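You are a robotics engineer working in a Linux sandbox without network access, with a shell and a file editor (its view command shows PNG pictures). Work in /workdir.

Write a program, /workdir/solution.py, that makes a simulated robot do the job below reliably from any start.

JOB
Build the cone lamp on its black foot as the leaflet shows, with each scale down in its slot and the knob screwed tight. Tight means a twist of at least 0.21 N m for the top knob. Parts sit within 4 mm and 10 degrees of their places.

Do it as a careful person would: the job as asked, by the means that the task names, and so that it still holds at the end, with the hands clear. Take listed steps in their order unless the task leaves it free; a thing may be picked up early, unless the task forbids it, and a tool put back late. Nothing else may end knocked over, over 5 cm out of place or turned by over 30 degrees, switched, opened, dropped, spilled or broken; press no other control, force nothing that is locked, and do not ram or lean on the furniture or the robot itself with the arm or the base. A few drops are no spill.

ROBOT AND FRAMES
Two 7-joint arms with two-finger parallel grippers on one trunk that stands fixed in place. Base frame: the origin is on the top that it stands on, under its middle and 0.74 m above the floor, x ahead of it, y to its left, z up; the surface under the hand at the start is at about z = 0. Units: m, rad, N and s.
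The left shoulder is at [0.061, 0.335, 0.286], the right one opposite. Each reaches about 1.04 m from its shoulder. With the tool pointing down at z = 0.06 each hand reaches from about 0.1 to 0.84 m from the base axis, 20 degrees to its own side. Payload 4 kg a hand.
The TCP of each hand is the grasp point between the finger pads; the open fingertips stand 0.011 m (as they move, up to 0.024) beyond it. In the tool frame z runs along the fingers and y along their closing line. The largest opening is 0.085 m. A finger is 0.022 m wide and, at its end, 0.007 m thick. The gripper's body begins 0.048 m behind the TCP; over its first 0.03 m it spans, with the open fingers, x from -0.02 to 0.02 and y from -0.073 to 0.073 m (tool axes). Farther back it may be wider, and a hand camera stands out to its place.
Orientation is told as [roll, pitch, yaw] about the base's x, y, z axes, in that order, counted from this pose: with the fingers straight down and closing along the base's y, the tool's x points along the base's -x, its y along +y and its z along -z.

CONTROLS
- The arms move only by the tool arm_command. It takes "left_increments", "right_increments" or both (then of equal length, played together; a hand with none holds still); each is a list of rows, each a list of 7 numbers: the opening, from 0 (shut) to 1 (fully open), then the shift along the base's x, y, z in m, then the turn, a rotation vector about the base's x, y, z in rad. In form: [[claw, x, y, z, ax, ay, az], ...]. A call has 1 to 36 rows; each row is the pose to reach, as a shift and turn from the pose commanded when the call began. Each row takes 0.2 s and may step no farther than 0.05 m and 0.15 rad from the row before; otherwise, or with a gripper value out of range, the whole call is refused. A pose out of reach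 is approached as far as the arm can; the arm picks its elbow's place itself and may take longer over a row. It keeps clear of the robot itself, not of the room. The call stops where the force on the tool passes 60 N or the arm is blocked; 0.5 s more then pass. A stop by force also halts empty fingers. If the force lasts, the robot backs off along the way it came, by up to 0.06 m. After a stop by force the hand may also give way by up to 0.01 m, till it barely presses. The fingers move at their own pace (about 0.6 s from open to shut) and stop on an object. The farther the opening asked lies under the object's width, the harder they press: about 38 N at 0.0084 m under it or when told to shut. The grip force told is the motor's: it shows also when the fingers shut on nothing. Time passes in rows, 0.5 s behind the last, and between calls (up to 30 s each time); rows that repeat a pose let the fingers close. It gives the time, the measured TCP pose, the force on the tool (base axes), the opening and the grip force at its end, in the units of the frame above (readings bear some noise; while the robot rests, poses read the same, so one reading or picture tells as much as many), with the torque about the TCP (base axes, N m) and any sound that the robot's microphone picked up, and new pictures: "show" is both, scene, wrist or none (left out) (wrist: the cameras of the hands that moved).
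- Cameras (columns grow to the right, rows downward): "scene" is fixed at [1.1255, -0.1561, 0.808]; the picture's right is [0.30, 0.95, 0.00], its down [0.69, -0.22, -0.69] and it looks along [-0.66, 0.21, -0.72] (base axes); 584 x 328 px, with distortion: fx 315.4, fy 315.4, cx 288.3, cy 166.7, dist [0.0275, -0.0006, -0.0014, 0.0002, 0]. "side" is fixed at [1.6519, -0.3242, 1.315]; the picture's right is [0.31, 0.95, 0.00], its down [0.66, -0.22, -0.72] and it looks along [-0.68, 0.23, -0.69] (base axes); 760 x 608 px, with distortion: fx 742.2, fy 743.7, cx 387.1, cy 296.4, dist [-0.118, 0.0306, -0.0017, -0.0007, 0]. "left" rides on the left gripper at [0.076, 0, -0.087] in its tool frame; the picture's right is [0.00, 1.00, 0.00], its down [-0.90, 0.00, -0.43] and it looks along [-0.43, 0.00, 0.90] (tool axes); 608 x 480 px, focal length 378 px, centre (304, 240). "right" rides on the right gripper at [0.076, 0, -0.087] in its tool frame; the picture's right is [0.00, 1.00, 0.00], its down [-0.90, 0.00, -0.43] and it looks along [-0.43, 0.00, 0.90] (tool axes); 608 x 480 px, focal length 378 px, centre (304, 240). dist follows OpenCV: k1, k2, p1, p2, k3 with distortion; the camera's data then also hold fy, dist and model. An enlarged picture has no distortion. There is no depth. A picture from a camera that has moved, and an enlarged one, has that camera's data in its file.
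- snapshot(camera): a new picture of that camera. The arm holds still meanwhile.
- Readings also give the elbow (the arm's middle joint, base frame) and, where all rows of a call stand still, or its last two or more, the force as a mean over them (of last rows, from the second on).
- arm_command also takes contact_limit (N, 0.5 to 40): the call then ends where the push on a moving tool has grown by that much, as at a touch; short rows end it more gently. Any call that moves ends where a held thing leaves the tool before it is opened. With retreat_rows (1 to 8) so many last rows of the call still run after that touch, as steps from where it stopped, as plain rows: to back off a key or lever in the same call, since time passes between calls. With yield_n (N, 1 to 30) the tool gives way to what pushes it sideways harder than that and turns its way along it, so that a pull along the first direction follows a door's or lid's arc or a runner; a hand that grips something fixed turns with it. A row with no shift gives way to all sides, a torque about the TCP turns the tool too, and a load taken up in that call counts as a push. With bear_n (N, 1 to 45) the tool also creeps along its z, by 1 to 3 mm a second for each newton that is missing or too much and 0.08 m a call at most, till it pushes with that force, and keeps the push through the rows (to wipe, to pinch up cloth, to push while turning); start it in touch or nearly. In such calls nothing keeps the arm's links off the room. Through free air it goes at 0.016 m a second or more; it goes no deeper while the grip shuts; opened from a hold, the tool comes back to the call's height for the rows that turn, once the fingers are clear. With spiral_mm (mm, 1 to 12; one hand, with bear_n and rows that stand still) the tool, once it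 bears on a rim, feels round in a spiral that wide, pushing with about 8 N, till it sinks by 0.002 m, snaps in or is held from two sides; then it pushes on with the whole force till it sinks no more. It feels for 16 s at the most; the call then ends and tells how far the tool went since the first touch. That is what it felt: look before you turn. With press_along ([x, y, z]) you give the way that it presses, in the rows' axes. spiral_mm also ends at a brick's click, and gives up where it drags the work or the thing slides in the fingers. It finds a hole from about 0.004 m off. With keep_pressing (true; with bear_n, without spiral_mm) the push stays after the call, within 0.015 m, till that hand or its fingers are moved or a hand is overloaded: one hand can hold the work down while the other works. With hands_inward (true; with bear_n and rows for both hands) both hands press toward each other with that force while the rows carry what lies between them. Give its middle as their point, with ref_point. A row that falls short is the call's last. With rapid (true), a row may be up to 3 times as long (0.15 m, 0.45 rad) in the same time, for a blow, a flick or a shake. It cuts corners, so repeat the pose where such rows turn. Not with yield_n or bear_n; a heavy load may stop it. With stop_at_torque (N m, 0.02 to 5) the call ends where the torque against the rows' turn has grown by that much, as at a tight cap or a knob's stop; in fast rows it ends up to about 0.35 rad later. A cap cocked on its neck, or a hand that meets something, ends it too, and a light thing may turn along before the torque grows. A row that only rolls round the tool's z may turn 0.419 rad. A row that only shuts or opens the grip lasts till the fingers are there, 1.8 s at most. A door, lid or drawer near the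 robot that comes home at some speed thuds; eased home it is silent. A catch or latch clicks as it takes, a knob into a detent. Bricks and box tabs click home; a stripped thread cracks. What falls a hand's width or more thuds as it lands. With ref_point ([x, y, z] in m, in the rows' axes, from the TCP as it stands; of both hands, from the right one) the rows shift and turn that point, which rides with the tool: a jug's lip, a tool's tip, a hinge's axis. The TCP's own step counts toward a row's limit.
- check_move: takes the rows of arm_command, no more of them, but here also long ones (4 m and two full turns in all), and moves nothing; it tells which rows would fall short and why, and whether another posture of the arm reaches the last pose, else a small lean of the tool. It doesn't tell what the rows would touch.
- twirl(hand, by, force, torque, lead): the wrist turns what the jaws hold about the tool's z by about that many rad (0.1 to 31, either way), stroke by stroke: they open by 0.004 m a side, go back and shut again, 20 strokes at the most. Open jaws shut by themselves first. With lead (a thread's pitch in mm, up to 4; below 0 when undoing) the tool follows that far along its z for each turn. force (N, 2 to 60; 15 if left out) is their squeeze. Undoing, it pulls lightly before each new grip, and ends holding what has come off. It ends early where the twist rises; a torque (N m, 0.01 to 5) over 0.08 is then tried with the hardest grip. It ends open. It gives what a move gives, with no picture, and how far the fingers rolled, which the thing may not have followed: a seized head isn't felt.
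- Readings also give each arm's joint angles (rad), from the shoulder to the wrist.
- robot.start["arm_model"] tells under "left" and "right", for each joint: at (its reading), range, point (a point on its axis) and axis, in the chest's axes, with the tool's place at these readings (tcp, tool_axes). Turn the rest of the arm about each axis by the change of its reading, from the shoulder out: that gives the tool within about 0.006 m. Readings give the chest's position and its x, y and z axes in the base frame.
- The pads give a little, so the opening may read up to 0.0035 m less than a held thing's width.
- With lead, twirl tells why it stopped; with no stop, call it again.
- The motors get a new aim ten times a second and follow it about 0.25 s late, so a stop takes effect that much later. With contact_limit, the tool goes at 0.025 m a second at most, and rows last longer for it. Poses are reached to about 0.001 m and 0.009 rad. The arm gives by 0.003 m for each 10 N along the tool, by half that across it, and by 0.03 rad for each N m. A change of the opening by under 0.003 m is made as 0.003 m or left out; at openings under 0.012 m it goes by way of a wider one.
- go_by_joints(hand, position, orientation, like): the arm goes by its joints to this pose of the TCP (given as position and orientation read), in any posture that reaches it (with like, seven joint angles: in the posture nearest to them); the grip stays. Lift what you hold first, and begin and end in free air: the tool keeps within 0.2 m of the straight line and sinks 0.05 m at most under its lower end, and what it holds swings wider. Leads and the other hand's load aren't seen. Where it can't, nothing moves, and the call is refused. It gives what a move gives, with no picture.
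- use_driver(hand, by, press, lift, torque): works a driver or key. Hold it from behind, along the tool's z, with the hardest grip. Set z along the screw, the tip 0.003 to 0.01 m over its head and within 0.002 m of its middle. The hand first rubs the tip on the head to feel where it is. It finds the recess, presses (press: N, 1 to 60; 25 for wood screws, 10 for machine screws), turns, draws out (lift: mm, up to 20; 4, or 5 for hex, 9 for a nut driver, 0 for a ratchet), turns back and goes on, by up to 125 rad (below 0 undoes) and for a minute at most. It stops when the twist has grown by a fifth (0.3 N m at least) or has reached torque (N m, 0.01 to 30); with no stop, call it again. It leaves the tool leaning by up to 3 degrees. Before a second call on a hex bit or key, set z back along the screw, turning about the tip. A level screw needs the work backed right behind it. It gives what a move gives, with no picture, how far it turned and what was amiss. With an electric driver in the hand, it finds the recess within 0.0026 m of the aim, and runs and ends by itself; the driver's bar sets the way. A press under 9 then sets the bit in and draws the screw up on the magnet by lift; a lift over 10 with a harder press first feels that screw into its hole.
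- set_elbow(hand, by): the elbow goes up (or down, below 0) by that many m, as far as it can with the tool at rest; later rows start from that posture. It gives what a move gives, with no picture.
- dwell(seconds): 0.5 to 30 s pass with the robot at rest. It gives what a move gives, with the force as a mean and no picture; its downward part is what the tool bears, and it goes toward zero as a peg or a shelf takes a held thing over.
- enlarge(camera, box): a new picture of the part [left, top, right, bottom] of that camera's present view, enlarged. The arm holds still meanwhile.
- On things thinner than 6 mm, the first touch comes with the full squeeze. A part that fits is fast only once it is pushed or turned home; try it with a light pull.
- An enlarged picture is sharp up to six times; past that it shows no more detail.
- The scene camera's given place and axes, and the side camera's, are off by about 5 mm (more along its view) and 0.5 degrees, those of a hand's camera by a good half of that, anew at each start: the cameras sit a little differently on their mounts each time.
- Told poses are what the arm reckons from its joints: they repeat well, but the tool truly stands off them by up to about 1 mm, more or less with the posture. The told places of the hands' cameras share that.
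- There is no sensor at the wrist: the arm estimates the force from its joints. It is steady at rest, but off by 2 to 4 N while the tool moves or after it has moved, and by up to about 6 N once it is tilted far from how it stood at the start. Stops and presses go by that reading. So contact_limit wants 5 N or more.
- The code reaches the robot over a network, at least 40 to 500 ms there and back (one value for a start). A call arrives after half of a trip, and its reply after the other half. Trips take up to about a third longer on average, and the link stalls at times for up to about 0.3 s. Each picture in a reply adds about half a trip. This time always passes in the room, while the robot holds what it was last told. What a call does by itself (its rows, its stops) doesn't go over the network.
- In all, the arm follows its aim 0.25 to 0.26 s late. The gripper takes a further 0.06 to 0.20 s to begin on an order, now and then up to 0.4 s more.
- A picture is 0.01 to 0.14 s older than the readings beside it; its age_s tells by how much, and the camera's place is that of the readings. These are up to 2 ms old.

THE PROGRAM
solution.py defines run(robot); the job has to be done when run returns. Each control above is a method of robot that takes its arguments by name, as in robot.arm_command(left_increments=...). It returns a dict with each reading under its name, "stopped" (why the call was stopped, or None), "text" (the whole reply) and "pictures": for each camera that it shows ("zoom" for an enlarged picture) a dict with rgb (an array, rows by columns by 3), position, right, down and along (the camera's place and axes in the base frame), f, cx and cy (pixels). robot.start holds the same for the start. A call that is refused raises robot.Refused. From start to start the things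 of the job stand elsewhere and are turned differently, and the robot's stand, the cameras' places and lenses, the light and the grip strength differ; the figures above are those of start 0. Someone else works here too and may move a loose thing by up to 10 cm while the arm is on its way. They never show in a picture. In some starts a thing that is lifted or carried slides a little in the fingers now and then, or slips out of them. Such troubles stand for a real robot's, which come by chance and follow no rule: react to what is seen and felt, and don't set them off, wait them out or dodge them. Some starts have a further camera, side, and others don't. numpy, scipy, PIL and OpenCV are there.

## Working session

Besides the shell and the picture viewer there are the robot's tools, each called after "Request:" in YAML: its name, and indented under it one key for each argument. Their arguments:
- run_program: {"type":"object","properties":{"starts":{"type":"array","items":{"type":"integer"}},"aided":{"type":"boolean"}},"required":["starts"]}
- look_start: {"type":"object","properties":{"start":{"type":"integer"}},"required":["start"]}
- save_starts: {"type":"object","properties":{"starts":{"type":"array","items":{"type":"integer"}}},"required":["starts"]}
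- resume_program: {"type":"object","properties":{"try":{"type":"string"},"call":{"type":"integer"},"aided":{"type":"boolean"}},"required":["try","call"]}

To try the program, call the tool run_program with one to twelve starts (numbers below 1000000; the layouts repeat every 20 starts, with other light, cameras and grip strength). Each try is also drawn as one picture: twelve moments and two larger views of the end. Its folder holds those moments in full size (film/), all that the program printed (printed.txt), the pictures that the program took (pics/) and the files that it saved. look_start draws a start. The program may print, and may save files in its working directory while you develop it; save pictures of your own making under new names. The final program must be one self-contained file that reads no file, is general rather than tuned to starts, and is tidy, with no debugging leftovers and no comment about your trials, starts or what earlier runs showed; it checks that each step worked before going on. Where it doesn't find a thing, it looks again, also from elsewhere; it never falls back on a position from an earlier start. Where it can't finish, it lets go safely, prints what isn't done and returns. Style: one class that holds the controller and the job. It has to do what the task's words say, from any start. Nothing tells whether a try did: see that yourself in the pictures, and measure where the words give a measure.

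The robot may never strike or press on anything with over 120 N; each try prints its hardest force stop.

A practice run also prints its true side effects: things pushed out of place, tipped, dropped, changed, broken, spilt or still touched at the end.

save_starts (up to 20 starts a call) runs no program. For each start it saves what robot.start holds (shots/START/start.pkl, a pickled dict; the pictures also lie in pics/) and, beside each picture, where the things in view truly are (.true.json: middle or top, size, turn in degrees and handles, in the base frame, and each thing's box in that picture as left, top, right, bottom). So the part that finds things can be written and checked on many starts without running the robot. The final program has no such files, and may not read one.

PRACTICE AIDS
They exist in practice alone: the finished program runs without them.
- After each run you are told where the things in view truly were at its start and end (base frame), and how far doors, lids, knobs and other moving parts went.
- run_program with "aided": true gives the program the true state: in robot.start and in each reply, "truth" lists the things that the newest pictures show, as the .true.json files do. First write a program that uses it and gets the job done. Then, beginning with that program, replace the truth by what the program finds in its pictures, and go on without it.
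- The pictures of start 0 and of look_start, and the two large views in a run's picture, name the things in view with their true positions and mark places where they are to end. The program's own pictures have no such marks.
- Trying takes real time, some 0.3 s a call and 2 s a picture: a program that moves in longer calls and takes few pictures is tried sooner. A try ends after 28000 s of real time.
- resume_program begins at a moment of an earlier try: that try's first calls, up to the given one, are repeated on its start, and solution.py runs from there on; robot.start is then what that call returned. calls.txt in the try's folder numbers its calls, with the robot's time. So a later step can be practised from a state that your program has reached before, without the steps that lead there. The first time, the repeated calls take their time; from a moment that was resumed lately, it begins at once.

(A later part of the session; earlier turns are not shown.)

```bash
cd /workdir && cat src/b_models.py src/z_run.py; cat dev.py; cat x3.py
```

```text
# ---------------------------------------------------------------- the hand

CAMERA = pose(0.076, 0, -0.087) @ pose(ry=-25.46 * DEG) @ pose(rz=90 * DEG)


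def fingertip(opening):
    """How far the fingertips stand beyond the TCP at an opening."""
    return np.interp(opening, [0, 0.03, 0.056, 0.07, 0.085], [0.0245, 0.0238, 0.0205, 0.017, 0.011])


def finger_faces(opening):
    half, tip = opening / MM / 2, fingertip(opening) / MM
    boxes = [((-11, 11), (half, half + 7), (tip - 38, tip)), ((-13, 13), (half + 2, half + 14), (tip - 45, tip - 12)),
             ((-19, 19), (half + 4, half + 28), (-60, tip - 38))]
    return np.concatenate([block(x, side * np.array(y), z).faces for x, y, z in boxes for side in (1, -1)])


def hand_balls(opening):
    """The hand as balls in the tool frame: centre, radius and the room that each should keep."""
    half, tip = opening / MM / 2, fingertip(opening) / MM
    body = 28 + 0.8 * half
    groups = [((-7.4, 0, 7.4), [half + 3.5], [tip - 3.6], 3.6, 1.5),
              ((-7.4, 0, 7.4), [half + 3.5], tip - np.array([10, 17, 25, 33]), 3.7, 3),
              ((-6, 6), [half + 8], tip - np.array([19, 30, 40]), 7, 4),
              ((-7, 7), [half + 16], (-29, -44), 13, 6),
              ((-10, 10), (body / 5, body * 3 / 5, body), (-58, -72), 11, 7),
              ((75, 95), [12], (-90, -108), 15, 10),
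              ((-42,), [14], (-95, -118), 17, 10),
              ((-18, 18), [18], [-98], 21, 10),
              ((0,), [0], (-130, -170, -210, -250), 46, 15),
              ((0,), [0], [-310], 62, 20)]
    return MM * np.unique([(x, side * y, z, radius, room) for xs, ys, zs, radius, room in groups
                           for x, y, z, side in itertools.product(xs, ys, zs, (1, -1))], axis=0)


def crowding(gaps, room):
    """A cost for the worst of some gaps that should each keep some room."""
    worst = np.maximum(1 - gaps / room, 0).max(-1, initial=0)
    return 5 * worst ** 2 + 50 * (worst > 1)


def clash(tools, opening, other_tool, other_opening):
    """For poses of one hand, a cost for coming close to the other hand."""
    ours, theirs = hand_balls(opening), hand_balls(other_opening)
    gaps = length(carry(inv(other_tool) @ tools, ours[:, :3])[:, :, None] - theirs[:, :3]) - theirs[:, 3]
    return crowding(gaps.min(-1) - ours[:, 3], 2 * ours[:, 4])


# ---------------------------------------------------------------- the kit, in mm
# A rest is a way in which a part lies on a level surface: its pose there, and the point, the
# width and the hue of a spot on it that stands out from above. Redness is log(red / green).
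# A makeshift is a kind of grip that only serves to pass a part to the other hand.

DARK, WHITE, BROWN = (-0.33, -0.33, -0.33), (0, 0, 1), (1.5, -1.7, -0.3)


def round_grips(width, floor, tilts, sides=24, ends=(pose(),)):
    """Ways to hold a round part by a wall whose free height begins at floor."""
    tools, costs = [], []
    for (tilt, cost), yaw, end in itertools.product(tilts.items(), np.arange(sides) * 2 * np.pi / sides, ends):
        corner = np.clip(tilt / 45, -1, 1) * 7 * MM
        low = 4 * MM + (7 * MM - abs(corner)) * abs(np.sin(tilt * DEG))
        tools.append(end @ pose(z=floor * MM + low) @ tool(yaw, tilt * DEG)
                     @ pose(-corner, 0, 4 * MM - fingertip(width * MM)))
        costs.append(cost)
    return Record(tools=np.array(tools), costs=np.array(costs), width=width * MM)


def head_grips(slants):
    """Ways to hold a scale by its head, clear of the leaf's neck and with the leaf in view."""
    back = 7.2 + slants / 8 + np.minimum(slants + 20, 0) / 10
    tips = pose(-back * MM, 0, (1.8 + np.abs(slants) / 8) * MM, ry=slants * DEG)
    return Record(tools=tips @ tool(np.pi) @ pose(z=-fingertip(12 * MM)), costs=np.abs(slants) / 8, width=12 * MM)


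def leaf_grips(grid):
    """Ways to hold a scale across its leaf, and ways to pinch the leaf's rim."""
    def ways(frames, slants, width, depth):
        tips = np.array(frames)[:, None, None] @ pose(ry=slants * DEG)[:, None] @ pose(rz=np.array([0, np.pi]))
        return Record(tools=tips.reshape(-1, 4, 4) @ pose(z=depth - fingertip(width)), width=width,
                      costs=np.tile(np.repeat(np.abs(np.sin(slants * DEG)), 2), len(frames)))

    grid = grid * MM
    along = unit(np.gradient(grid, axis=0))
    width, rims = 2 * grid[:, -1, 1].max(), []
    widest = grid[:, -1, 1] > width / 2 - 0.3 * MM
    x, _, z = along[widest, -1].mean(0)
    middle = pose(*(grid[widest, -1].mean(0) * (1, 0, 1)), ry=np.arctan2(-z, x))
    for row, (edge, inner) in itertools.product(range(5, 10), ((0, 1), (-1, -2))):
        inward = unit(grid[row, inner] - grid[row, edge])
        normal = unit(np.cross(inward, along[row, inner]))
        rims.append(pose(*grid[row, edge]))
        rims[-1][:3, :3] = np.c_[np.cross(normal, inward), normal, inward]
    slants = np.arange(-45, 46, 15)
    return [ways([middle], np.r_[slants, slants + 180], width, 6 * MM), ways(rims, slants[1:-1], 3 * MM, 13 * MM)]


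def ring(name, radius, slot_radius, slot_angles, hub, grips):
    slots = pose(rz=np.array(slot_angles) * DEG) @ pose(x=slot_radius * MM, z=10 * MM)
    mouths = [outline(carry(slot, oblong((-3.2, 3.2), (-5.2, 5.2), 0) * MM) / MM, 1) for slot in slots]
    body = [plain(lathe([(0, 0), (radius, 0), (radius, 10), (0, 10)])), outline(polygon(6.2, hub, 6), 1),
            outline(polygon(radius, 10, 120), 0)]
    if hub > 10:
        body += [plain(lathe([(15, 10), (15, hub), (0, hub)])), outline(polygon(15, hub, 48), -1)]
    return join(*body, *mouths, name=name, slots=slots, height=hub * MM, fold=len(slots), grips=grips,
                redness=(0.0, 0.55), rests=[(pose(), (0, 0, hub), 12, DARK)],
                touches=pose(x=((15 if hub > 10 else radius) - 6) * MM)
                @ round_grips(0, hub + 4, dict.fromkeys((0, -15, -30, -45, 15, 30), 0), 18).tools)


def scale(name, camber, stations):
    tab = skin([oblong((0, 0), (0, 0), -9.5), oblong((-1.8, 1.8), (-3.8, 3.8), -9.5),
                oblong((-3, 3), (-5, 5), -8.3), oblong((-3, 3), (-5, 5), 0)])
    grid, grips = leaf(stations, camber), head_grips(np.arange(-20, 21, 5))
    return join(HEAD, plain(tab), skin(grid), name=name, grips=grips, passing_grips=grips,
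                steep_grips=head_grips(np.arange(-45, 21, 5)), makeshifts=leaf_grips(grid))


def rack(kind, rows):
    slots = np.array([pose(rz=row * np.pi) @ pose(0.016, y) for row in range(rows) for y in (-0.1, 0, 0.1)])
    board = join(plain(block((-25, 25), (-135, 135), (-10, 0))), plain(block((-6, 6), (-125, 125), (-92, -10))),
                 outline(oblong((-25, 25), (-135, 135), 0), 0), name="rack", slots=slots, kind=kind)
    return join(board, *(moved(slot, kind) for slot in slots), board=board, slots=slots, fold=rows,
                name=f"rack of {kind.name}s", rests=[(pose(), (17.5, 0, 14), 13, DARK)])


HEAD = skin([oblong((1, 1), (0, 0), 0), oblong((-6, 9), (-6, 6), 0), oblong((-6, 9), (-6, 6), 13.3),
             oblong((-5.3, 8.3), (-5.3, 5.3), 14), oblong((1, 1), (0, 0), 14)])
FOOT = join(lathe([(55.9, 10), (55.9, 24.5), (53, 28), (45, 30), (0, 30)]),
            lathe([(6, 30), (6, 197), (4.55, 200), (0, 200)], 6),
            lathe([(2.85, 200), (2.85, 217), (2.05, 218), (0, 218)], 12), name="foot")
FOOT_RIM = join(outline(polygon(55.9, 24.5, 64), 1), name="foot", fold=0,
                rests=[(pose(z=-10 * MM), (0, 0, 24.5), 112, DARK)])
POST_TIP = join(outline(polygon(6, 197, 6), -1), outline(polygon(4.55, 200, 6), -1), outline(polygon(2.05, 218, 16), -1))
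SLEEVE = join(lathe([(0, 0), (17, 0), (17, 85), (0, 85)], 48), outline(polygon(7.5, 85), 1),
              outline(polygon(7.5, 0)[::-1], 1), name="sleeve", height=85 * MM, fold=0, redness=(-0.2, 0.35),
              grips=round_grips(34, 60, {-60: 0, -52: 0.3, -70: 0.3, 50: 1, 60: 1, -25: 1, 0: 1}, 24,
                                (pose(), pose(z=85 * MM, rx=np.pi))),
              rests=[(pose(), (0, 0, 85), 15, DARK), (pose(z=17 * MM, ry=90 * DEG), (0, 0, 42), 40, WHITE)])
KNOB = join(lathe([(0, 0), (9, 0), (9, 21)]), lathe([(0, 21), (15.8, 21), (15.8, 30), (0, 30)], 16),
            outline(polygon(15.8, 30, 16), 0), outline(polygon(3, 0, 16)[::-1], 1),
            name="knob", height=30 * MM, fold=16, redness=(0.3, 1.2),
            grips=round_grips(31.5, 18, {0: 0, -20: 1, 20: 1, -40: 1.5, 40: 1.5, -55: 2}, 16),
            turning_grips=round_grips(31.5, 19, {0: 0}, 16), passing_grips=round_grips(31.5, 19, {0: 0}, 16),
            makeshifts=[round_grips(18, -14, {0: 0, -20: 0.5, 20: 0.5}, 16, [pose(rx=np.pi)])],
            rests=[(pose(), (0, 0, 28), 31, BROWN), (pose(z=30 * MM, rx=np.pi), (0, 0, 20), 31, BROWN)])
RINGS = [ring("large ring", 56, 46, range(0, 360, 60), 40, round_grips(30, 15, {-35: 0, -45: 0.5, 35: 1, 0: 0.5})),
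         ring("medium ring", 46, 36, range(30, 360, 60), 35, round_grips(30, 14, {0: 0.2, -25: 0, -40: 0.5, 25: 1})),
         ring("small ring", 29, 20, range(0, 360, 120), 10,
              round_grips(58, 1.8, {0: 0, -20: 0.7, 20: 1, -35: 1, -48: 1.5, -55: 1.7, -62: 2, 40: 2}, 36))]
SCALES = [
    scale("large scale", 0.0071, [
        (5.5, 10.4, 5.8), (11.1, 10.2, 9.1), (16.0, 7.8, 16.2), (20.0, 3.1, 23.0), (24.4, -3.7, 28.9),
        (28.2, -11.5, 31.6), (31.2, -20.1, 33.6), (33.4, -29.0, 33.6), (35.4, -38.5, 33.1),
        (37.2, -48.0, 29.3), (38.8, -57.5, 24.4), (40.3, -67.6, 13.4), (41.5, -77.7, 1.4)]),
    scale("medium scale", 0.0084, [
        (5.5, 10.4, 5.7), (10.5, 10.2, 8.3), (15.1, 8.1, 11.7), (19.6, 4.9, 17.2), (25.1, 0.1, 24.6),
        (30.3, -5.8, 28.4), (34.9, -12.6, 31.1), (38.6, -20.0, 32.1), (42.1, -28.0, 32.1),
        (45.1, -36.3, 29.0), (47.5, -44.6, 24.1), (49.5, -53.6, 14.2), (51.0, -62.7, 1.1)]),
    scale("small scale", 0.0081, [
        (5.5, 10.4, 5.6), (9.6, 10.5, 7.8), (13.6, 9.4, 10.2), (17.6, 7.5, 15.1), (22.8, 4.4, 23.8),
        (27.9, 0.6, 28.4), (32.8, -4.0, 31.7), (37.3, -9.0, 32.7), (41.6, -14.7, 32.8),
        (45.5, -20.6, 30.1), (49.1, -26.8, 26.2), (52.3, -33.6, 17.2), (55.0, -40.6, 2.4)])]
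RACKS = [rack(kind, rows) for kind, rows in zip(SCALES, (2, 2, 1))]
LEAFLET = join(plain(skin([[(x, y, z) for x in (-240, 340)] for y, z in ((-185, 0), (-262, 295), (-335, 295))])), name="leaflet")
SHADE = join(plain(lathe([(56, 47), (88, 47), (88, 120), (75, 160), (29, 213)])), name="finished shade")
MAT_TOP, RACK_TOP, FOOT_TOP, HEX_TOP, POST_TOP = 10 * MM, 101.7 * MM, 30.3 * MM, 200 * MM, 218 * MM
THREAD_TOP, TAB = 205.5 * MM, 9.5 * MM



def run(robot):
    cv2.setNumThreads(1)
    Lamp(robot).build()


# ======== DEV
import sys, time, traceback, pickle, os
from PIL import Image
np.set_printoptions(precision=1, suppress=True, linewidth=200)
LOG = None
def log(*a):
    print(*a, file=LOG, flush=True)
def six(T): return np.r_[twist(T)[:3] * 1000, twist(T)[3:] / DEG]
def where(T): return f"{(T[:3,3]*1000).round(1)} yaw {heading(T)/DEG:.1f} lean {lean(T)/DEG:.1f}"
def draw(v, shape, T, im, others=()):
    E = visible(v, shape, T, others)
    if len(E) < 1: return
    f = probe(v, E, T, 2); e = misfit(v, E, T, f); ok = (np.abs(e) < 1.2) & (f[2] > .3)
    for u, o in zip(project(v, carry(T, E[:, :3])), ok): cv2.circle(im, (int(u[0]*16), int(u[1]*16)), 14, (0,255,0) if o else (255,0,255), -1, cv2.LINE_AA, 4)
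import builtins
def print(*a, **k):
    builtins.print(*a, **k)
    if 'file' not in k and LOG: log('  SAY', *a)
_refine, _locate, _detect = refine, locate, detect
DEPTH = [0]
def _wrap(f, tag):
    def g(shape, *a, **k):
        DEPTH[0] += 1
        try: r = f(shape, *a, **k)
        finally: DEPTH[0] -= 1
        if DEPTH[0] == 0 and LOG and shape is not POST_TIP and not (shape is FOOT_RIM and tag != 'detect'):
            views = a[0] if tag in ('detect', 'tumbled') else a[1]
            d = where(r.T) if tag in ('detect', 'tumbled') else six(inv(a[0]) @ r.T)
            if tag == 'tumbled': d = f"{(r.T[:3,3]*1000).round()} {Rotation.from_matrix(r.T[:3,:3]).as_euler('ZYX',degrees=True).round()} weight {weight(r):.2f}"
            log(f"    {tag} {getattr(shape,'name','held')} v{views[-1].n} {d} share {r.share:.2f} n {r.count}")
            others = a[-1] if isinstance(a[-1], list) else ()
            for v in views:
                if not hasattr(v, 'im'): v.im = (255*(v.rgb/255.)**(1/1.4)).astype(np.uint8)
                if tag != 'locate' or hasattr(shape, 'name'):
                    draw(v, shape, r.T, v.im, others)
                Image.fromarray(v.im).save(f'v{v.n}.jpg', quality=88)
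        return r
    return g
refine, locate, detect = _wrap(_refine, 'refine'), _wrap(_locate, 'locate'), _wrap(_detect, 'detect')
tumbled = _wrap(tumbled, 'tumbled')
ALL = [FOOT, SLEEVE, KNOB, LEAFLET, *RINGS, *SCALES, *(r.board for r in RACKS)]
class Dev(Lamp):
    calls = 0; nv = 0
    def call(self, control, **k):
        r = Lamp.call(self, control, **k); self.calls += 1
        if control == 'arm_command':
            h = self.hands['right_increments' in k]
            print(self.calls, h.name, *r[h.name + '_joint angles'], '|', *r[h.name + '_position'], '|', *posture(h.shoulder, self.tcp(h)).round(2), '|', *r[h.name + '_elbow'], file=JOINTS, flush=True)
        extra = [l for l in r['text'].split('\n') if l.strip() and not l.startswith(('left_', 'right_', 'chest', 't:', 'left joints', 'right joints', 'stopped in row', 'hardest press'))]
        if control not in ('snapshot', 'enlarge') and (r.get('stopped') or extra): log(f"      #{self.calls} {control} {(r.get('stopped') or '').replace('the force on the tool changed by as much as was asked; the commanded pose now lies on the row'+chr(39)+'s line, as far along as the tool got','touch')} {extra}")
        return r
    def save(self):
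        class P(pickle.Pickler):
            def persistent_id(s, o): return next((i for i, x in enumerate(ALL) if o is x), None)
        with open(f'state{self.calls}.pkl', 'wb') as f: P(f).dump({k: v for k, v in self.__dict__.items() if k not in ('robot', 'readings', 'cpu')})
    def restore(self, path):
        class U(pickle.Unpickler):
            def persistent_load(s, i): return ALL[i]
        self.__dict__.update(U(open(path, 'rb')).load())
    def look(self, hand, *things, **k):
        v = Lamp.look(self, hand, *things, **k); self.nv += 1; v.n = self.nv
        pickle.dump(dict(rgb=v.rgb, T=v.T, told=v.told, f=v.f, centre=v.centre, fingers=v.fingers, tcp=self.tcp(hand), hand=hand.name, hold=hand.hold if hand.load else None,
                         things=[(t.shape.name, t.T) for t in self.things]), open(f'v{v.n}.pkl', 'wb'))
        return v
    def feel(self, hand, goal, *a, **k):
        r = Lamp.feel(self, hand, goal, *a, **k); T = self.tcp(hand)
        log(f"    feel #{self.calls} {r} off {(T[:3,3]-goal[:3,3])*1000} F {np.array(self.readings[hand.name+'_force'])} M {np.array(self.readings[hand.name+'_wrist_torque'])*10}")
        return r
    def grasp(self, hand, *a):
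        r = Lamp.grasp(self, hand, *a)
        log(f"    grip {r} w {self.width(hand)*1000:.1f} f {self.readings[hand.name+'_finger_force']} F {np.array(self.readings[hand.name+'_force'])}")
        return r
    def plan(self, part, *a, **k):
        p = Lamp.plan(self, part, *a, **k)
        if sys._getframe(1).f_code.co_name not in ('take', 'make_reachable', 'set_aside', 'retrieve'): pass
        elif p.cost < np.inf: log(f"   plan {part.shape.name} at {where(part.T)}: {p.hand.name} cost {p.cost:.1f} tool lean {180-lean(part.T@p.grip)/DEG:.0f} lift {p.lift*1000} posture {posture(p.hand.shoulder, part.T@p.grip)[3:]}")
        else: log(f"   plan {part.shape.name} at {where(part.T)}: none")
        return p
    def calibrate(self, hand):
        Lamp.calibrate(self, hand); log(f"  cal {hand.name} mount {twist(hand.mount)*1000} post {where(self.foot.T)}")
def _step(name):
    def g(self, *a, **k):
        log(f"{name} {a[0].shape.name if a and hasattr(a[0],'shape') and hasattr(a[0].shape,'name') else ''} #{self.calls} t={self.readings['t']:.0f} cpu={time.process_time()-self.cpu:.0f}")
        if name in ('thread', 'insert_scale', 'set_knob', 'tighten_knob', 'review', 'clear_round_foot', 'retrieve'): self.save()
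        return getattr(Lamp, name)(self, *a, **k)
    setattr(Dev, name, g)
for _n in STEPS: _step(_n)
def run(robot):
    global LOG, JOINTS
    JOINTS = open('joints.txt', 'w')
    cv2.setNumThreads(1); LOG = open('log.txt', 'w')
    d = Dev(robot); d.cpu = time.process_time()
    try: MAIN(d)
    except Exception: log(traceback.format_exc()); print('EXC', traceback.format_exc().strip().split('\n')[-1])
    log(f"end #{d.calls} t={d.readings['t']:.0f} cpu={time.process_time()-d.cpu:.0f}")
def inject(d, rng, share, heights=(.012,.22)):
    plain_move=d.move; plain_grasp=d.grasp; d.due=None
    def grasp(hand,part,*a):
        first=part.origin is None and part.seat is not None and hasattr(part.shape,'steep_grips')
        r=plain_grasp(hand,part,*a)
        d.due=hand.aim[2,3]+rng.uniform(*heights) if r and first and rng.random()<share else None
        d.z0=hand.aim[2,3]
        return r
    def move(hand,poses,**k):
        if hand.load and d.due and (poses[:,2,3]>d.due).any():
            i=np.argmax(poses[:,2,3]>d.due); d.due=None; plain_move(hand,poses[:i+1],**k)
            part=hand.load; log('DROP',part.shape.name,round((hand.aim[2,3]-d.z0)*1000),where(part.T)); hand.load=None
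            hand.opening=0.016; plain_move(hand,np.array([hand.aim]*2)); hand.load=part; d.lose(hand)
        return plain_move(hand,poses,**k)
    d.__dict__['move']=move; d.__dict__['grasp']=grasp
def _save(self):
    class P(pickle.Pickler):
        def persistent_id(s, o): return next((i for i, x in enumerate(ALL) if o is x), None)
    with open(f'state{self.calls}.pkl', 'wb') as f: P(f).dump({k: v for k, v in self.__dict__.items() if k not in ('robot', 'readings', 'cpu', 'move', 'grasp')})
Dev.save=_save
def MAIN(d):
    d.attempt(d.survey)
    inject(d,np.random.default_rng(int(abs(d.knob.T[0,3])*1e6)),0.45)
    d.attempt(d.clear_round_foot); d.attempt(d.thread,d.sleeve)
    for tier in range(3):
        d.attempt(d.thread,d.rings[tier]); scales=d.scales[tier]
        for _ in range(20):
            if all(s.seat is d.rings[tier] for s in scales): break
            try:
                for k in range(3):
                    try: d.recover(); d.insert_scale(d.rings[tier],scales); break
                    except RuntimeError as e:
                        log('  SAY again',e)
                        if k==2 or 'no way' in str(e): raise
            except RuntimeError as e:
                log('GIVEUP',e); print('giveup',tier,e); d.recover(); scales[:]=[s for s in scales if s.seat]
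    d.withdraw()
```

```bash
cd /workdir && cat src/a_geom.py src/c_vision.py src/d_arm.py; cat ed.py lg.py
```

```text
"""Builds the cone lamp: sleeve, three rings with their scales, and the knob.

Poses are 4 x 4 matrices in the base frame. Things are found by fitting the edges of their
models to the hand cameras' pictures, on the table as well as in the fingers.
"""
import contextlib
import itertools
from functools import partial
from types import SimpleNamespace as Record

import cv2
import numpy as np
from numpy.linalg import inv, norm
from scipy.optimize import least_squares, linear_sum_assignment
from scipy.spatial import cKDTree
from scipy.spatial.transform import Rotation

MM, DEG = 1e-3, np.pi / 180
HANDS = ("left", "right")
NO_FACES = np.zeros((0, 3, 3))


# ---------------------------------------------------------------- poses

def length(v):
    return np.sqrt(np.einsum("...i,...i", v, v))


def unit(v):
    return v / np.maximum(length(v), 1e-12)[..., None]


def wrap(angle):
    return (angle + np.pi) % (2 * np.pi) - np.pi


def pose(x=0.0, y=0.0, z=0.0, rx=0.0, ry=0.0, rz=0.0):
    """A shift and a rotation vector as a matrix; arrays give a stack of matrices."""
    six = np.stack(np.broadcast_arrays(x, y, z, rx, ry, rz), -1).astype(float)
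    flat = six.reshape(-1, 6)
    poses = np.tile(np.eye(4), (len(flat), 1, 1))
    poses[:, :3, :3] = Rotation.from_rotvec(flat[:, 3:]).as_matrix()
    poses[:, :3, 3] = flat[:, :3]
    return poses.reshape(six.shape[:-1] + (4, 4))


def twist(T):
    """The shift and the rotation vector of a pose."""
    return np.concatenate([T[..., :3, 3], Rotation.from_matrix(T[..., :3, :3]).as_rotvec()], -1)


def carry(T, points):
    return np.asarray(points) @ np.swapaxes(T[..., :3, :3], -1, -2) + T[..., None, :3, 3]


def heading(T):
    return np.arctan2(T[..., 1, 0], T[..., 0, 0])


def lean(T):
    return np.arccos(np.clip(T[..., 2, 2], -1, 1))


def spread(**ranges):
    """All poses on a grid; each coordinate is given as (reach either way, step)."""
    axes = [np.arange(-round(reach / step), round(reach / step) + 1) * step for reach, step in ranges.values()]
    return pose(**{name: grid.ravel() for name, grid in zip(ranges, np.meshgrid(*axes))})


def any_way(chance, count):
    return pose(0, 0, 0, *Rotation.from_quat(chance.normal(size=(count, 4))).as_rotvec().T)


def tool(yaw=0.0, tilt=0.0):
    """Fingers down, the camera behind them as seen along yaw; a tilt points them along yaw."""
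    return pose(rz=yaw) @ pose(ry=np.pi - tilt)


# ---------------------------------------------------------------- shapes

def skin(grid, tone=0):
    """Edge samples, triangles and surface points of a sheet given as a grid of vertices in mm.

    An edge sample holds its point, its tangent, the normals of the faces beside it (zero where
    the edge is sharp, and so seen from all sides) and the tone: 1 if darker on its left, -1 if
    lighter, 0 if that depends on the light.
    """
    grid = np.asarray(grid, float) * MM
    a, b, c, d = grid[:-1, :-1], grid[:-1, 1:], grid[1:, 1:], grid[1:, :-1]
    normals = unit(np.cross(c - a, d - b))
    edges = []
    for G, N in ((grid, normals), (grid.swapaxes(0, 1), normals.swapaxes(0, 1))):
        closed = len(G) > 2 and np.allclose(G[0], G[-1])
        N = np.pad(N, ((1, 1), (0, 0), (0, 0)), "wrap" if closed else "constant")
        for i, j in np.ndindex(len(G) - closed, G.shape[1] - 1):
            step, sides = G[i, j + 1] - G[i, j], np.r_[N[i, j], N[i + 1, j]]
            bend = sides[:3] @ sides[3:]
            count = int(norm(step) / (3 * MM) + 0.9) * (bend < 0.9999)
            edges += [np.r_[G[i, j] + step * (k + 0.5) / count, unit(step), sides * (bend > 0.6), tone]
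                      for k in range(count)]
    faces = np.concatenate([np.stack(corners, 2).reshape(-1, 3, 3) for corners in ((a, b, c), (a, c, d))])
    faces = faces[norm(np.cross(faces[:, 1] - faces[:, 0], faces[:, 2] - faces[:, 0]), axis=1) > 1e-10]
    down, across = (np.linspace(0, G.shape[0] - 1, int(norm(np.diff(G, axis=0), axis=2).max() / (2.5 * MM) + 1)
                                * (G.shape[0] - 1) + 1) for G in (grid, grid.swapaxes(0, 1)))
    cloud = cv2.remap(grid.astype(np.float32), *np.meshgrid(across.astype(np.float32), down.astype(np.float32)),
                      cv2.INTER_LINEAR, borderMode=cv2.BORDER_REPLICATE).reshape(-1, 3)
    return Record(edges=np.array(edges).reshape(-1, 13), faces=faces, cloud=cloud)


def outline(corners, tone):
    """A flat mark such as the mouth of a hole, counter-clockwise as seen from outside."""
    corners = np.asarray(corners, float) * MM
    edges = []
    for a, b in zip(corners[:-1], corners[1:]):
        count = int(norm(b - a) / (2 * MM) + 0.9)
        edges += [np.r_[a + (b - a) * (k + 1) / (count + 1), unit(b - a), np.zeros(6), tone] for k in range(count)]
    return Record(edges=np.array(edges), faces=NO_FACES, cloud=np.zeros((0, 3)))


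def polygon(radius, z, sides=32):
    """Corners round the z axis; the radius is that of the flats, one of which faces x."""
    angles = (np.arange(sides + 1) + 0.5) * 2 * np.pi / sides
    corner = radius / np.cos(np.pi / sides) if sides < 12 else radius * (1 + 3.3 / sides ** 2)
    return np.c_[corner * np.cos(angles), corner * np.sin(angles), np.full(sides + 1, z)]


def lathe(profile, sides=32):
    return skin([polygon(radius, z, sides) for radius, z in profile])


def oblong(x, y, z):
    return np.array([[x[i], y[j], z] for i, j in ((0, 0), (1, 0), (1, 1), (0, 1), (0, 0))], float)


def block(x, y, z):
    mid_x, mid_y = [np.mean(x)] * 2, [np.mean(y)] * 2
    return skin([oblong(mid_x, mid_y, z[0]), oblong(x, y, z[0]), oblong(x, y, z[1]), oblong(mid_x, mid_y, z[1])])


def plain(shape):
    """A shape that is in the way but whose edges are not looked for."""
    return Record(edges=shape.edges[:0], faces=shape.faces, cloud=shape.cloud)


def moved(T, shape):
    turned = (shape.edges[:, 3:12].reshape(-1, 3) @ T[:3, :3].T).reshape(-1, 9)
    return Record(edges=np.c_[carry(T, shape.edges[:, :3]), turned, shape.edges[:, 12]],
                  faces=carry(T, shape.faces), cloud=carry(T, shape.cloud))


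def evenly(rows, count):
    return rows[np.linspace(0, len(rows) - 1, min(len(rows), count)).astype(int)]


def thinned(rows, cell):
    return rows[np.unique(np.round(rows[:, :3] / cell), axis=0, return_index=True)[1]]


def join(*pieces, **facts):
    edges, faces, cloud = (np.concatenate([getattr(piece, name) for piece in pieces])
                           for name in ("edges", "faces", "cloud"))
    return Record(edges=edges, faces=faces, cloud=thinned(cloud.astype(float), 2.5 * MM), **facts)


def leaf(stations, camber):
    """The vertices of a cupped leaf from its middle line; each station is (outward, up, half width)."""
    x, z, half = np.array(stations, float).T
    along = unit(np.gradient(np.c_[x, z], axis=0))
    y = half[:, None] * np.linspace(-1, 1, 7)
    drop = camber * y ** 2
    return np.stack([x[:, None] + along[:, 1:] * drop, y, z[:, None] - along[:, :1] * drop], -1)


# ---------------------------------------------------------------- pictures

NO_FIT = Record(T=pose(), share=0.0, count=0)


def faces_of(things):
    return [carry(thing.T, thing.shape.faces) for thing in things]


def project(view, points):
    seen = (points - view.T[:3, 3]) @ view.T[:3, :3]
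    return seen[..., :2] / np.maximum(seen[..., 2:], 1e-3) * view.f + view.centre


def onto(view, pixels, height):
    """Where the rays of pixels meet a level plane."""
    rays = np.c_[(pixels - view.centre) / view.f, np.ones(len(pixels))] @ view.T[:3, :3].T
    return view.T[:3, 3] + rays * (height - view.T[2, 3]) / rays[:, 2:]


def inside(view, pixels):
    return ((pixels > 3) & (pixels < np.array(view.rgb.shape[1::-1]) - 4)).all(-1)


def covered(view, points, faces):
    """Which points lie behind one of the triangles."""
    eye = view.T[:3, 3]
    if not len(points):
        return np.zeros(0, bool)
    pixels, corners = project(view, points), project(view, faces)
    corners = faces[((corners.max(1) > pixels.min(0)) & (corners.min(1) < pixels.max(0))).all(1)] - eye
    planes = np.cross(corners[:, [1, 2, 0]], corners[:, [2, 0, 1]])
    volume = (planes[:, 0] * corners[:, 0]).sum(1)
    planes = (planes / np.where(np.abs(volume) < 1e-14, np.inf, volume)[:, None, None]).astype(np.float32)
    rays = (points - eye - 1.5 * MM * unit(points - eye)).astype(np.float32)
    a, b, c = (rays @ planes[:, k].T for k in range(3))
    return ((a > 0) & (b > 0) & (c > 0) & (a + b + c > 1)).any(1)


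def visible(view, shape, T, others=()):
    """The edge samples of a shape that show in a view."""
    edges = shape.edges
    sight = carry(inv(T), view.T[None, :3, 3]) - edges[:, :3]
    edges = edges[(edges[:, 6:9] * sight).sum(1) * (edges[:, 9:12] * sight).sum(1) <= 0]
    edges = evenly(edges[inside(view, project(view, carry(T, edges[:, :3])))], 400)
    faces = np.concatenate([carry(T, shape.faces), view.fingers, *others])
    return edges[~covered(view, carry(T, edges[:, :3]), faces)]


def traced(view, edges, T):
    """The pixels of edge samples and their normals in the picture."""
    local = (inv(view.T) @ T).astype(np.float32)
    seen = carry(local, edges[:, :3].astype(np.float32))
    tangent = edges[:, 3:6].astype(np.float32) @ np.swapaxes(local[..., :3, :3], -1, -2)
    flat = seen[..., :2] / np.maximum(seen[..., 2:], 1e-3)
    along = unit(tangent[..., :2] - flat * tangent[..., 2:])
    return flat * np.float32(view.f) + view.centre.astype(np.float32), along[..., ::-1] * np.float32([-1, 1])


def contrast(change, tone):
    return length(change) * (tone * (change[..., 0] + change[..., 1]) >= 0)


def resolution(view, T):
    """Pixels to the metre at a pose."""
    return view.f / max((T[:3, 3] - view.T[:3, 3]) @ view.T[:3, 2], 0.02)


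def support(view, edges, poses, slack):
    """For many poses, how well the picture has edges within some pixels of the samples."""
    shrink = 2 ** max(0, round(np.log2(max(slack, 1e-3)) * 2) / 2)
    if shrink not in view.slopes:
        small = cv2.resize(view.root, None, fx=1 / shrink, fy=1 / shrink, interpolation=cv2.INTER_AREA)
        small = cv2.GaussianBlur(small, (0, 0), 0.6)
        view.slopes[shrink] = [cv2.Sobel(small, cv2.CV_32F, k, 1 - k) / 4 for k in (1, 0)]
    scores = []
    for chunk in np.array_split(poses, len(poses) // 2000 + 1):
        pixels, normal = traced(view, edges, chunk)
        spots = ((pixels + 0.5) / shrink - 0.5).astype(np.float32)
        gx, gy = (cv2.remap(slope, spots, None, cv2.INTER_LINEAR) for slope in view.slopes[shrink])
        nx, ny = normal[..., :1].astype(np.float32), normal[..., 1:].astype(np.float32)
        gain = contrast(gx * nx + gy * ny, edges[:, 12]) - length(gx * ny - gy * nx)
        scores.append((gain / (np.abs(gain) + 1.0)).mean(1))
    return np.concatenate(scores)


def probe(view, edges, T, reach):
    """Looks across each edge sample for the picture's edge: its pixel, normal and strength."""
    pixels, normal = traced(view, edges, T)
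    steps = np.arange(-int(reach) - 4, int(reach) + 5)
    lines = pixels[:, None] + steps[:, None] * normal[:, None]
    aside = normal[:, None, ::-1] * [1, -1]
    before, at, after = (cv2.remap(view.root, (lines + k * aside).astype(np.float32), None, cv2.INTER_LINEAR,
                                   borderMode=cv2.BORDER_REPLICATE) for k in (-1.5, 0, 1.5))
    profile = (before + at + after) / 3
    strength = contrast(profile[:, 2:] - profile[:, :-2], edges[:, 12:])
    askew = length(after - before)[:, 2:-2]
    peaks = (strength[:, 1:-1] >= strength[:, 2:]) & (strength[:, 1:-1] >= strength[:, :-2])
    clean = np.maximum(strength[:, 1:-1] - 0.8 * askew, 0) * peaks
    likely = np.sqrt(clean) * np.exp(-0.5 * (steps[2:-2] / (0.6 * reach + 0.5)) ** 2)
    best, rows = likely.argmax(1), np.arange(len(edges))
    a, b, c = (strength[rows, best + k] for k in range(3))
    offset = steps[best + 2] + np.clip(0.5 * (a - c) / np.minimum(a - 2 * b + c, -1e-6), -0.5, 0.5)
    return pixels + offset[:, None] * normal, normal, clean[rows, best]


def misfit(view, edges, T, found):
    return ((project(view, carry(T, edges[:, :3])) - found[0]) * found[1]).sum(-1)


def plausible(shape, T, views, others):
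    """Whether one of the views shows a fair part of a loose shape, about as red as it should be."""
    if not hasattr(shape, "redness"):
        return True
    samples, faces, redness = carry(T, evenly(shape.cloud, 150)), [carry(T, shape.faces), *others], []
    for view in views:
        points = samples[inside(view, project(view, samples))]
        points = points[~covered(view, points, np.concatenate([view.fingers, *faces]))]
        columns, rows = np.round(project(view, points)).astype(int).T
        redness.append(2 * np.log(view.root[rows, columns, 0] / view.root[rows, columns, 1]))
    low, high = shape.redness
    return max(map(len, redness)) > 18 and low < np.percentile(np.concatenate(redness), 65) < high


def refine(shape, T, views, give, slack, others=()):
    """Fits a pose to the edges in the views.

    give tells how far each of the pose's own six coordinates may plausibly change. The result
    holds the pose, the number of edge samples that should show and the share of them that do.
    """
    steps = pose(*(1e-5 * np.vstack([np.zeros(6), np.eye(6)])).T)
    prior, change, start = np.diag(np.asarray(give, float) ** -2), np.zeros(6), T
    for k, part in enumerate((1, 0.7, 0.45, 0.25, 0, 0)):
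        if k % 2 == 0:
            shown = [(view, edges) for view in views for edges in [visible(view, shape, T, others)] if len(edges) > 7]
        if not shown:
            return Record(T=start, share=0.0, count=0)
        reaches = [max(2, part * slack * resolution(view, T)) for view, _ in shown]
        found = [probe(view, edges, T, reach) for (view, edges), reach in zip(shown, reaches)]
        width = np.concatenate([np.full(len(f[2]), reach / 4) for f, reach in zip(found, reaches)])
        strength = np.concatenate([f[2] for f in found])
        for _ in range(4):
            trial = start @ pose(*change) @ steps
            errors = np.hstack([misfit(view, edges, trial, f) for (view, edges), f in zip(shown, found)])
            slope = (errors[1:] - errors[0]) / 1e-5
            weight = strength ** 2 / (strength ** 2 + 0.5) / (width ** 2 + errors[0] ** 2) / 4
            change -= np.linalg.solve((slope * weight) @ slope.T + prior, (slope * weight) @ errors[0] + prior @ change)
        T = start @ pose(*change)
    hits = np.exp(-0.5 * errors[0] ** 2) * np.clip(strength / 0.5 - 0.4, 0, 1)
    return Record(T=T, share=hits.mean(), count=len(hits))


def spots(view, width, height, hue, count, others):
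    """The places, at a height, of the most marked spots of a hue and about that width."""
    sigma = width * view.f / max(view.T[2, 3] - height, 0.05) / 2.8
    shrink = max(1.0, sigma / 4)
    shade = np.log(view.root) @ np.float32(hue)
    shade = cv2.resize(shade, None, fx=1 / shrink, fy=1 / shrink, interpolation=cv2.INTER_AREA)
    inner, outer = (cv2.GaussianBlur(shade, (0, 0), k * sigma / shrink) for k in (0.8, 1.3))
    mark = inner - outer
    rows, columns = np.nonzero((mark == cv2.dilate(mark, np.ones((7, 7)))) & (mark > 0.005))
    pixels = (np.c_[columns, rows][np.argsort(-mark[rows, columns])] + 0.5) * shrink - 0.5
    places = onto(view, pixels[:5 * count], height)
    return places[~covered(view, places, np.concatenate([view.fingers, *others]))][:count]


def best_poses(shape, T, guesses, view, slack, count, others=(), edges=None):
    """The few guesses, unlike each other, that the picture supports best."""
    edges = visible(view, shape, T, others) if edges is None else edges
    if len(edges) < 8 or not len(guesses):
        return [T]
    for samples, keep in ((31, 1500), (150, 100)):
        if len(guesses) > keep or keep == 100:
            scores = support(view, evenly(edges, samples), guesses, slack * resolution(view, T))
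            guesses = guesses[np.argsort(-scores)[:keep]]
    chosen = []
    while len(guesses) and len(chosen) < count:
        chosen.append(guesses[0])
        gaps = cKDTree(carry(guesses[0], edges[:, :3])).query(carry(guesses, evenly(edges, 20)[:, :3]))[0]
        guesses = guesses[gaps.mean(1) > slack + MM]
    return chosen


def merit(fit):
    return fit.share * fit.count / (fit.count + 25)


def weight(fit):
    """The merit of a fit to several views, in which much of the shape should show."""
    return fit.share * fit.count / (fit.count + 150)


def locate(shape, T, views, guesses, give, slack, others=()):
    """The best fit among guesses round a pose."""
    starts = best_poses(shape, T, guesses, views[-1], slack, 3, others)
    return max((refine(shape, start, views, give, 2 * slack, others) for start in starts), key=merit)


def detect(shape, views, level, give, others=()):
    """Searches whole pictures for a shape that rests at a level, and gives the best fit."""
    fits = []
    for rest, mark, width, hue in shape.rests:
        mark = carry(rest, np.array([mark]) * MM)[0]
        lying, upright = pose(*-mark) @ rest, shape.fold or abs(rest[2, 2]) > 0.99
        step = min(7.5 * DEG, 3.5 * MM / norm(carry(lying, shape.edges[:, :3])[:, :2], axis=1).mean())
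        turns = np.arange(0, 2 * np.pi / (shape.fold or 2), step) if shape.fold or not upright else np.zeros(1)
        stray = (1.5 + width / 7) * MM
        shifts = spread(x=(stray, 2.5 * MM) if upright else (0.03, 5 * MM), y=(stray, 2.5 * MM))
        above = Record(T=pose(z=0.45, rx=np.pi), f=300, centre=300, rgb=np.zeros((600, 600)), fingers=NO_FACES)
        edges = visible(above, shape, lying)
        for view in views:
            places = spots(view, width * MM, level + mark[2], hue, 40 if upright else 12, others)
            guesses = pose(*places.T)[:, None, None] @ pose(rz=turns)[:, None] @ shifts @ lying
            middle = pose(*onto(view, view.centre[None], level + mark[2])[0])
            for T in best_poses(shape, middle, guesses.reshape(-1, 4, 4), view, 2.5 * MM, 3, edges=edges):
                fits.append(refine(shape, T, [view], give, 5 * MM, others))
    likely = (fit for fit in sorted(fits, key=merit, reverse=True) if plausible(shape, fit.T, views, others))
    fits = [refine(shape, fit.T, views, give, 4 * MM, others) for fit in itertools.islice(likely, 5)]
    fits = [fit for fit in fits if plausible(shape, fit.T, views, others)]
    return max(fits, key=merit, default=NO_FIT)



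def unexplained(view, known):
    """The depth of the known things in a view, and for eight directions the way to an edge that is not theirs."""
    slopes = np.array([cv2.Sobel(view.root, cv2.CV_32F, k, 1 - k) for k in (1, 0)])
    gx, gy = np.take_along_axis(slopes, (slopes ** 2).sum(0).argmax(-1)[None, ..., None], -1)[..., 0]
    faint = 70 + 150 * np.median(np.hypot(gx, gy))
    edges = cv2.Canny(np.int16(gx * 100), np.int16(gy * 100), faint, 2 * faint, L2gradient=True)
    depth, screens = np.full(edges.shape, 9, np.float32), faces_of(known)
    for thing in known:
        for pixel in project(view, carry(thing.T, visible(view, thing.shape, thing.T, screens)[:, :3])):
            cv2.circle(edges, np.int32(pixel + 0.5), 3, 0, -1)
        points = carry(thing.T, thing.shape.cloud)
        np.minimum.at(depth, cells_of(view, project(view, points)), (points - view.T[:3, 3]) @ view.T[:3, 2])
    depth = np.pad(cv2.erode(depth, np.ones((5, 5)))[1:-1, 1:-1], 1)
    for corners in project(view, view.fingers):
        cv2.fillConvexPoly(depth, np.int32(corners), 0)
    askew = np.cos(2 * np.arctan2(gy, gx) - np.arange(8)[:, None, None] * np.pi / 4) < 0.8
    return depth, np.array([cv2.distanceTransform(np.uint8(blank), cv2.DIST_L2, 3) for blank in askew | (edges == 0)])


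def cells_of(view, pixels):
    return tuple(np.int32(np.clip(pixels[..., 1 - k] + 0.5, 0, view.rgb.shape[k] - 1)) for k in (0, 1))


def nearness(view, depth, distances, edges, poses, slack):
    """For many poses, how much nearer than by chance the samples in sight lie to such edges."""
    near, scores = np.exp(-0.5 * (distances / slack) ** 2), []
    near -= cv2.GaussianBlur(near.mean(0), (0, 0), 3 * slack + 6)
    for chunk in np.array_split(poses, len(poses) // 2000 + 1):
        pixels, normal = traced(view, edges, chunk)
        direction = np.int32(np.arctan2(normal[..., 1], normal[..., 0]) * (8 / np.pi) + 8.5) % 8
        axis, cells = (inv(view.T) @ chunk)[:, 2], cells_of(view, pixels)
        in_sight = axis[:, :3] @ edges[:, :3].T + axis[:, 3:] < depth[cells] + (5 + slack) * MM
        scores.append((near[(direction, *cells)] * in_sight).mean(1))
    return np.concatenate(scores)


def tumbled(shape, views, perches, reach, known, chance):
    """Searches for a shape that may lie any way: on the mat within reach of the first perch, or caught on one."""
    middle, flips = pose(*shape.cloud.mean(0)), pose(0, 0, 0, *np.pi * np.linalg.eigh(np.cov(shape.cloud.T))[1])
    centred, maps = moved(inv(middle), shape), [(view, *unexplained(view, known)) for view in views]
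    edges = evenly(thinned(centred.edges[~centred.edges[:, 6:12].any(1)], 10 * MM), 36)
    lying = any_way(chance, 250000)
    lying[:, :2, 3] = chance.normal(perches[0][:2, 3], reach, (len(lying), 2))
    lying[:, 2, 3] = MAT_TOP - (lying[:, 2, :3] @ thinned(centred.cloud, 15 * MM).T).min(1)
    caught = [T @ pose(*chance.normal(0, (0.008, 0.008, 0.004, 0.2, 0.5, 0.3), (30000, 6)).T) @ middle for T in perches]
    fits, screens = [], faces_of(known)
    for poses in (lying, np.concatenate(caught)):
        for slack, keep in ((8, 1500), (6, 1200), (5, 800), (4, 600), (3, 400), (2, 300), (1.5, 12)):
            poses = poses[np.argsort(-sum(nearness(*seen, edges, poses, slack) for seen in maps))]
            kinds = np.round(np.c_[poses[:, :3, 3] / 0.015, 1.5 * poses[:, :3, 0], 1.5 * poses[:, :3, 2]])
            best = poses[np.sort(np.unique(kinds, axis=0, return_index=True)[1])[:keep]]
            jolts = chance.normal(0, np.repeat([0.5 * MM, 0.016], 3) * slack, (30, len(best), 6))
            poses = np.concatenate([best, *(best @ flips[:, None]), *(best @ pose(*np.moveaxis(jolts, -1, 0)))])
        fits += [refine(shape, T @ inv(middle), views, np.repeat([5 * MM, 0.1], 3), 3 * MM, screens) for T in best]
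    taken = cKDTree(np.concatenate([carry(thing.T, thing.shape.cloud) for thing in known]))
    fits = [fit for fit in fits if np.median(taken.query(carry(fit.T, shape.cloud))[0]) > 4 * MM]
    return max(fits, key=weight, default=NO_FIT)

# ---------------------------------------------------------------- the arm, with its elbow up

UPPER_ARM, FOREARM, WRIST = 0.421, 0.3143, 0.3095
ARM_BALLS = np.tile([0, 0, 0, 0.05, 0.04], (5, 1))
ELBOW_UP = [0, 0.2, 0, 1.4, 0, 1.6, 0.4]


def forearm_axes(wrist):
    """The forearm's frame for a wrist given from the shoulder as (azimuth, distance, height)."""
    azimuth, out, up = np.moveaxis(wrist, -1, 0)
    span = np.hypot(out, up)
    bend = np.arccos(np.clip((span ** 2 + FOREARM ** 2 - UPPER_ARM ** 2) / (2 * span * FOREARM), -1, 1))
    return pose(rz=azimuth) @ pose(ry=np.pi / 2 - np.arctan2(up, out) + bend) @ pose(rz=np.pi)


def posture(shoulder, T):
    """For tool poses: the wrist's azimuth, distance and height, and its three joints' angles."""
    x, y, z = np.moveaxis(T[..., :3, 3] - WRIST * T[..., :3, 2] - shoulder, -1, 0)
    wrist = np.stack([np.arctan2(y, x), np.hypot(x, y), z], -1)
    R = np.swapaxes(forearm_axes(wrist), -1, -2)[..., :3, :3] @ T[..., :3, :3]
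    joints = [np.arctan2(-R[..., 1, 2], -R[..., 0, 2]), lean(R), np.arctan2(-R[..., 2, 1], R[..., 2, 0])]
    return np.concatenate([wrist, np.stack(joints, -1)], -1)


def tool_pose(shoulder, six):
    azimuth, out, up, swing, bend, roll = np.moveaxis(six, -1, 0)
    return (pose(*shoulder) @ pose(out * np.cos(azimuth), out * np.sin(azimuth), up) @ forearm_axes(six[..., :3])
            @ pose(rz=swing) @ pose(ry=-bend) @ pose(rz=roll) @ pose(z=WRIST))


def arm_points(shoulder, T):
    """For tool poses: five points along the upper arm and the forearm."""
    wrist = T[..., :3, 3] - WRIST * T[..., :3, 2]
    elbow = wrist - FOREARM * forearm_axes(posture(shoulder, T)[..., :3])[..., :3, 2]
    return np.stack([elbow + part * (end - elbow)
                     for end, part in ((shoulder, 0.6), (shoulder, 0.4), (shoulder, 0.2), (wrist, 0), (wrist, 0.4))], -2)


def strain(shoulder, T):
    """A cost that grows as poses near the arm's limits, and is infinite beyond them."""
    azimuth, out, up, swing, bend, roll = np.moveaxis(posture(shoulder, T), -1, 0)
    span, across = np.hypot(out, up), -np.sign(shoulder[1]) * azimuth
    spare = np.array([(0.722 - span) / 0.03, (span - 0.255) / 0.03, (out - 0.13) / 0.05, (1.97 - bend) / 0.3,
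                      (bend - 0.2) / 0.3, (2.0 - np.abs(swing)) / 1.0, (3.13 - np.abs(roll)) / 0.7,
                      (1.25 - across) / 0.4, (across + 0.8) / 0.3])
    return np.where((spare < 0).any(0), np.inf, (np.maximum(1 - spare, 0) ** 2).sum(0))


def between(A, B, part):
    """The pose, or the poses, that part of the straight way from A to B."""
    shift, spin = (np.multiply.outer(v, part) for v in (B[:3, 3] - A[:3, 3], twist(inv(A) @ B)[3:]))
    return pose(*shift) @ A @ pose(0, 0, 0, *spin)


def line(A, B, step=0.04, turn=0.12):
    """Poses along the straight way from A to B, without A."""
    change = twist(inv(A) @ B)
    count = int(max(norm(change[:3]) / step, norm(change[3:]) / turn)) + 1
    return between(A, B, np.arange(1, count + 1) / count)


def sweep(shoulder, A, B):
    """Poses from A to B along which the wrist's joints turn evenly and the TCP doesn't sag."""
    parts = np.linspace(0, 1, 200)[:, None]
    six = (1 - parts) * posture(shoulder, A) + parts * posture(shoulder, B)
    for _ in range(3):
        six[:, 2] += np.maximum((1 - parts[:, 0]) * A[2, 3] + parts[:, 0] * B[2, 3] - tool_pose(shoulder, six)[:, 2, 3], 0)
    poses = tool_pose(shoulder, six)
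    steps = twist(inv(poses[:-1]) @ poses[1:])
    rows = np.cumsum(np.maximum(length(steps[:, :3]) / 0.04, length(steps[:, 3:]) / 0.12))
    return poses[np.searchsorted(rows, np.linspace(0, rows[-1], int(rows[-1]) + 2)[1:] - 1e-9) + 1]

def sub(path, old, new, n=1):
    s=open(path).read(); assert s.count(old)>=1, (path, old); assert n==0 or s.count(old)==n, (path, old, s.count(old)); open(path,'w').write(s.replace(old,new))
def cut(path, first, upto, new):
    s=open(path).read(); a=s.index(first); b=s.index(upto,a) if upto else len(s); open(path,'w').write(s[:a]+new+s[b:])
A,B,C,D,E='src/a_geom.py','src/b_models.py','src/c_vision.py','src/d_arm.py','src/e_job.py'
"""compact log: lg.py RUN [from_call [to_call]]"""
import sys,re,glob
d=glob.glob(f'/workdir/runs/{sys.argv[1]}*')[0];lo=int(sys.argv[2]) if len(sys.argv)>2 else 0;hi=int(sys.argv[3]) if len(sys.argv)>3 else 10**9
n=0;out=[]
for l in open(d+'/log.txt'):
    m=re.search(r'#(\d+)',l)
    if m:n=int(m.group(1))
    if not lo<=n<=hi or 'rack of' in l or l.startswith('  File') or '~~' in l or re.search(r'touch \[\]',l):continue
    l=re.sub(r' M \[.*','',l.rstrip());l=re.sub(r'\[ +','[',l);l=re.sub(r'(?<=\S) +',' ',l).replace('. ',' ').replace('.]',']').replace(' ]',']')
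    if 'feel' in l:
        o=[float(x) for x in re.search(r'off \[(.*?)\]',l).group(1).split()]
        if 'True' in l and abs(o[2])<.9 and max(map(abs,o))<1.1: continue
    if 'locate held' in l and out and 'refine held' in out[-1] and float(l.split('share ')[1].split()[0])<float(out[-1].split('share ')[1].split()[0])+.05: continue
    out.append(l[:230])
print('\n'.join(out))
```

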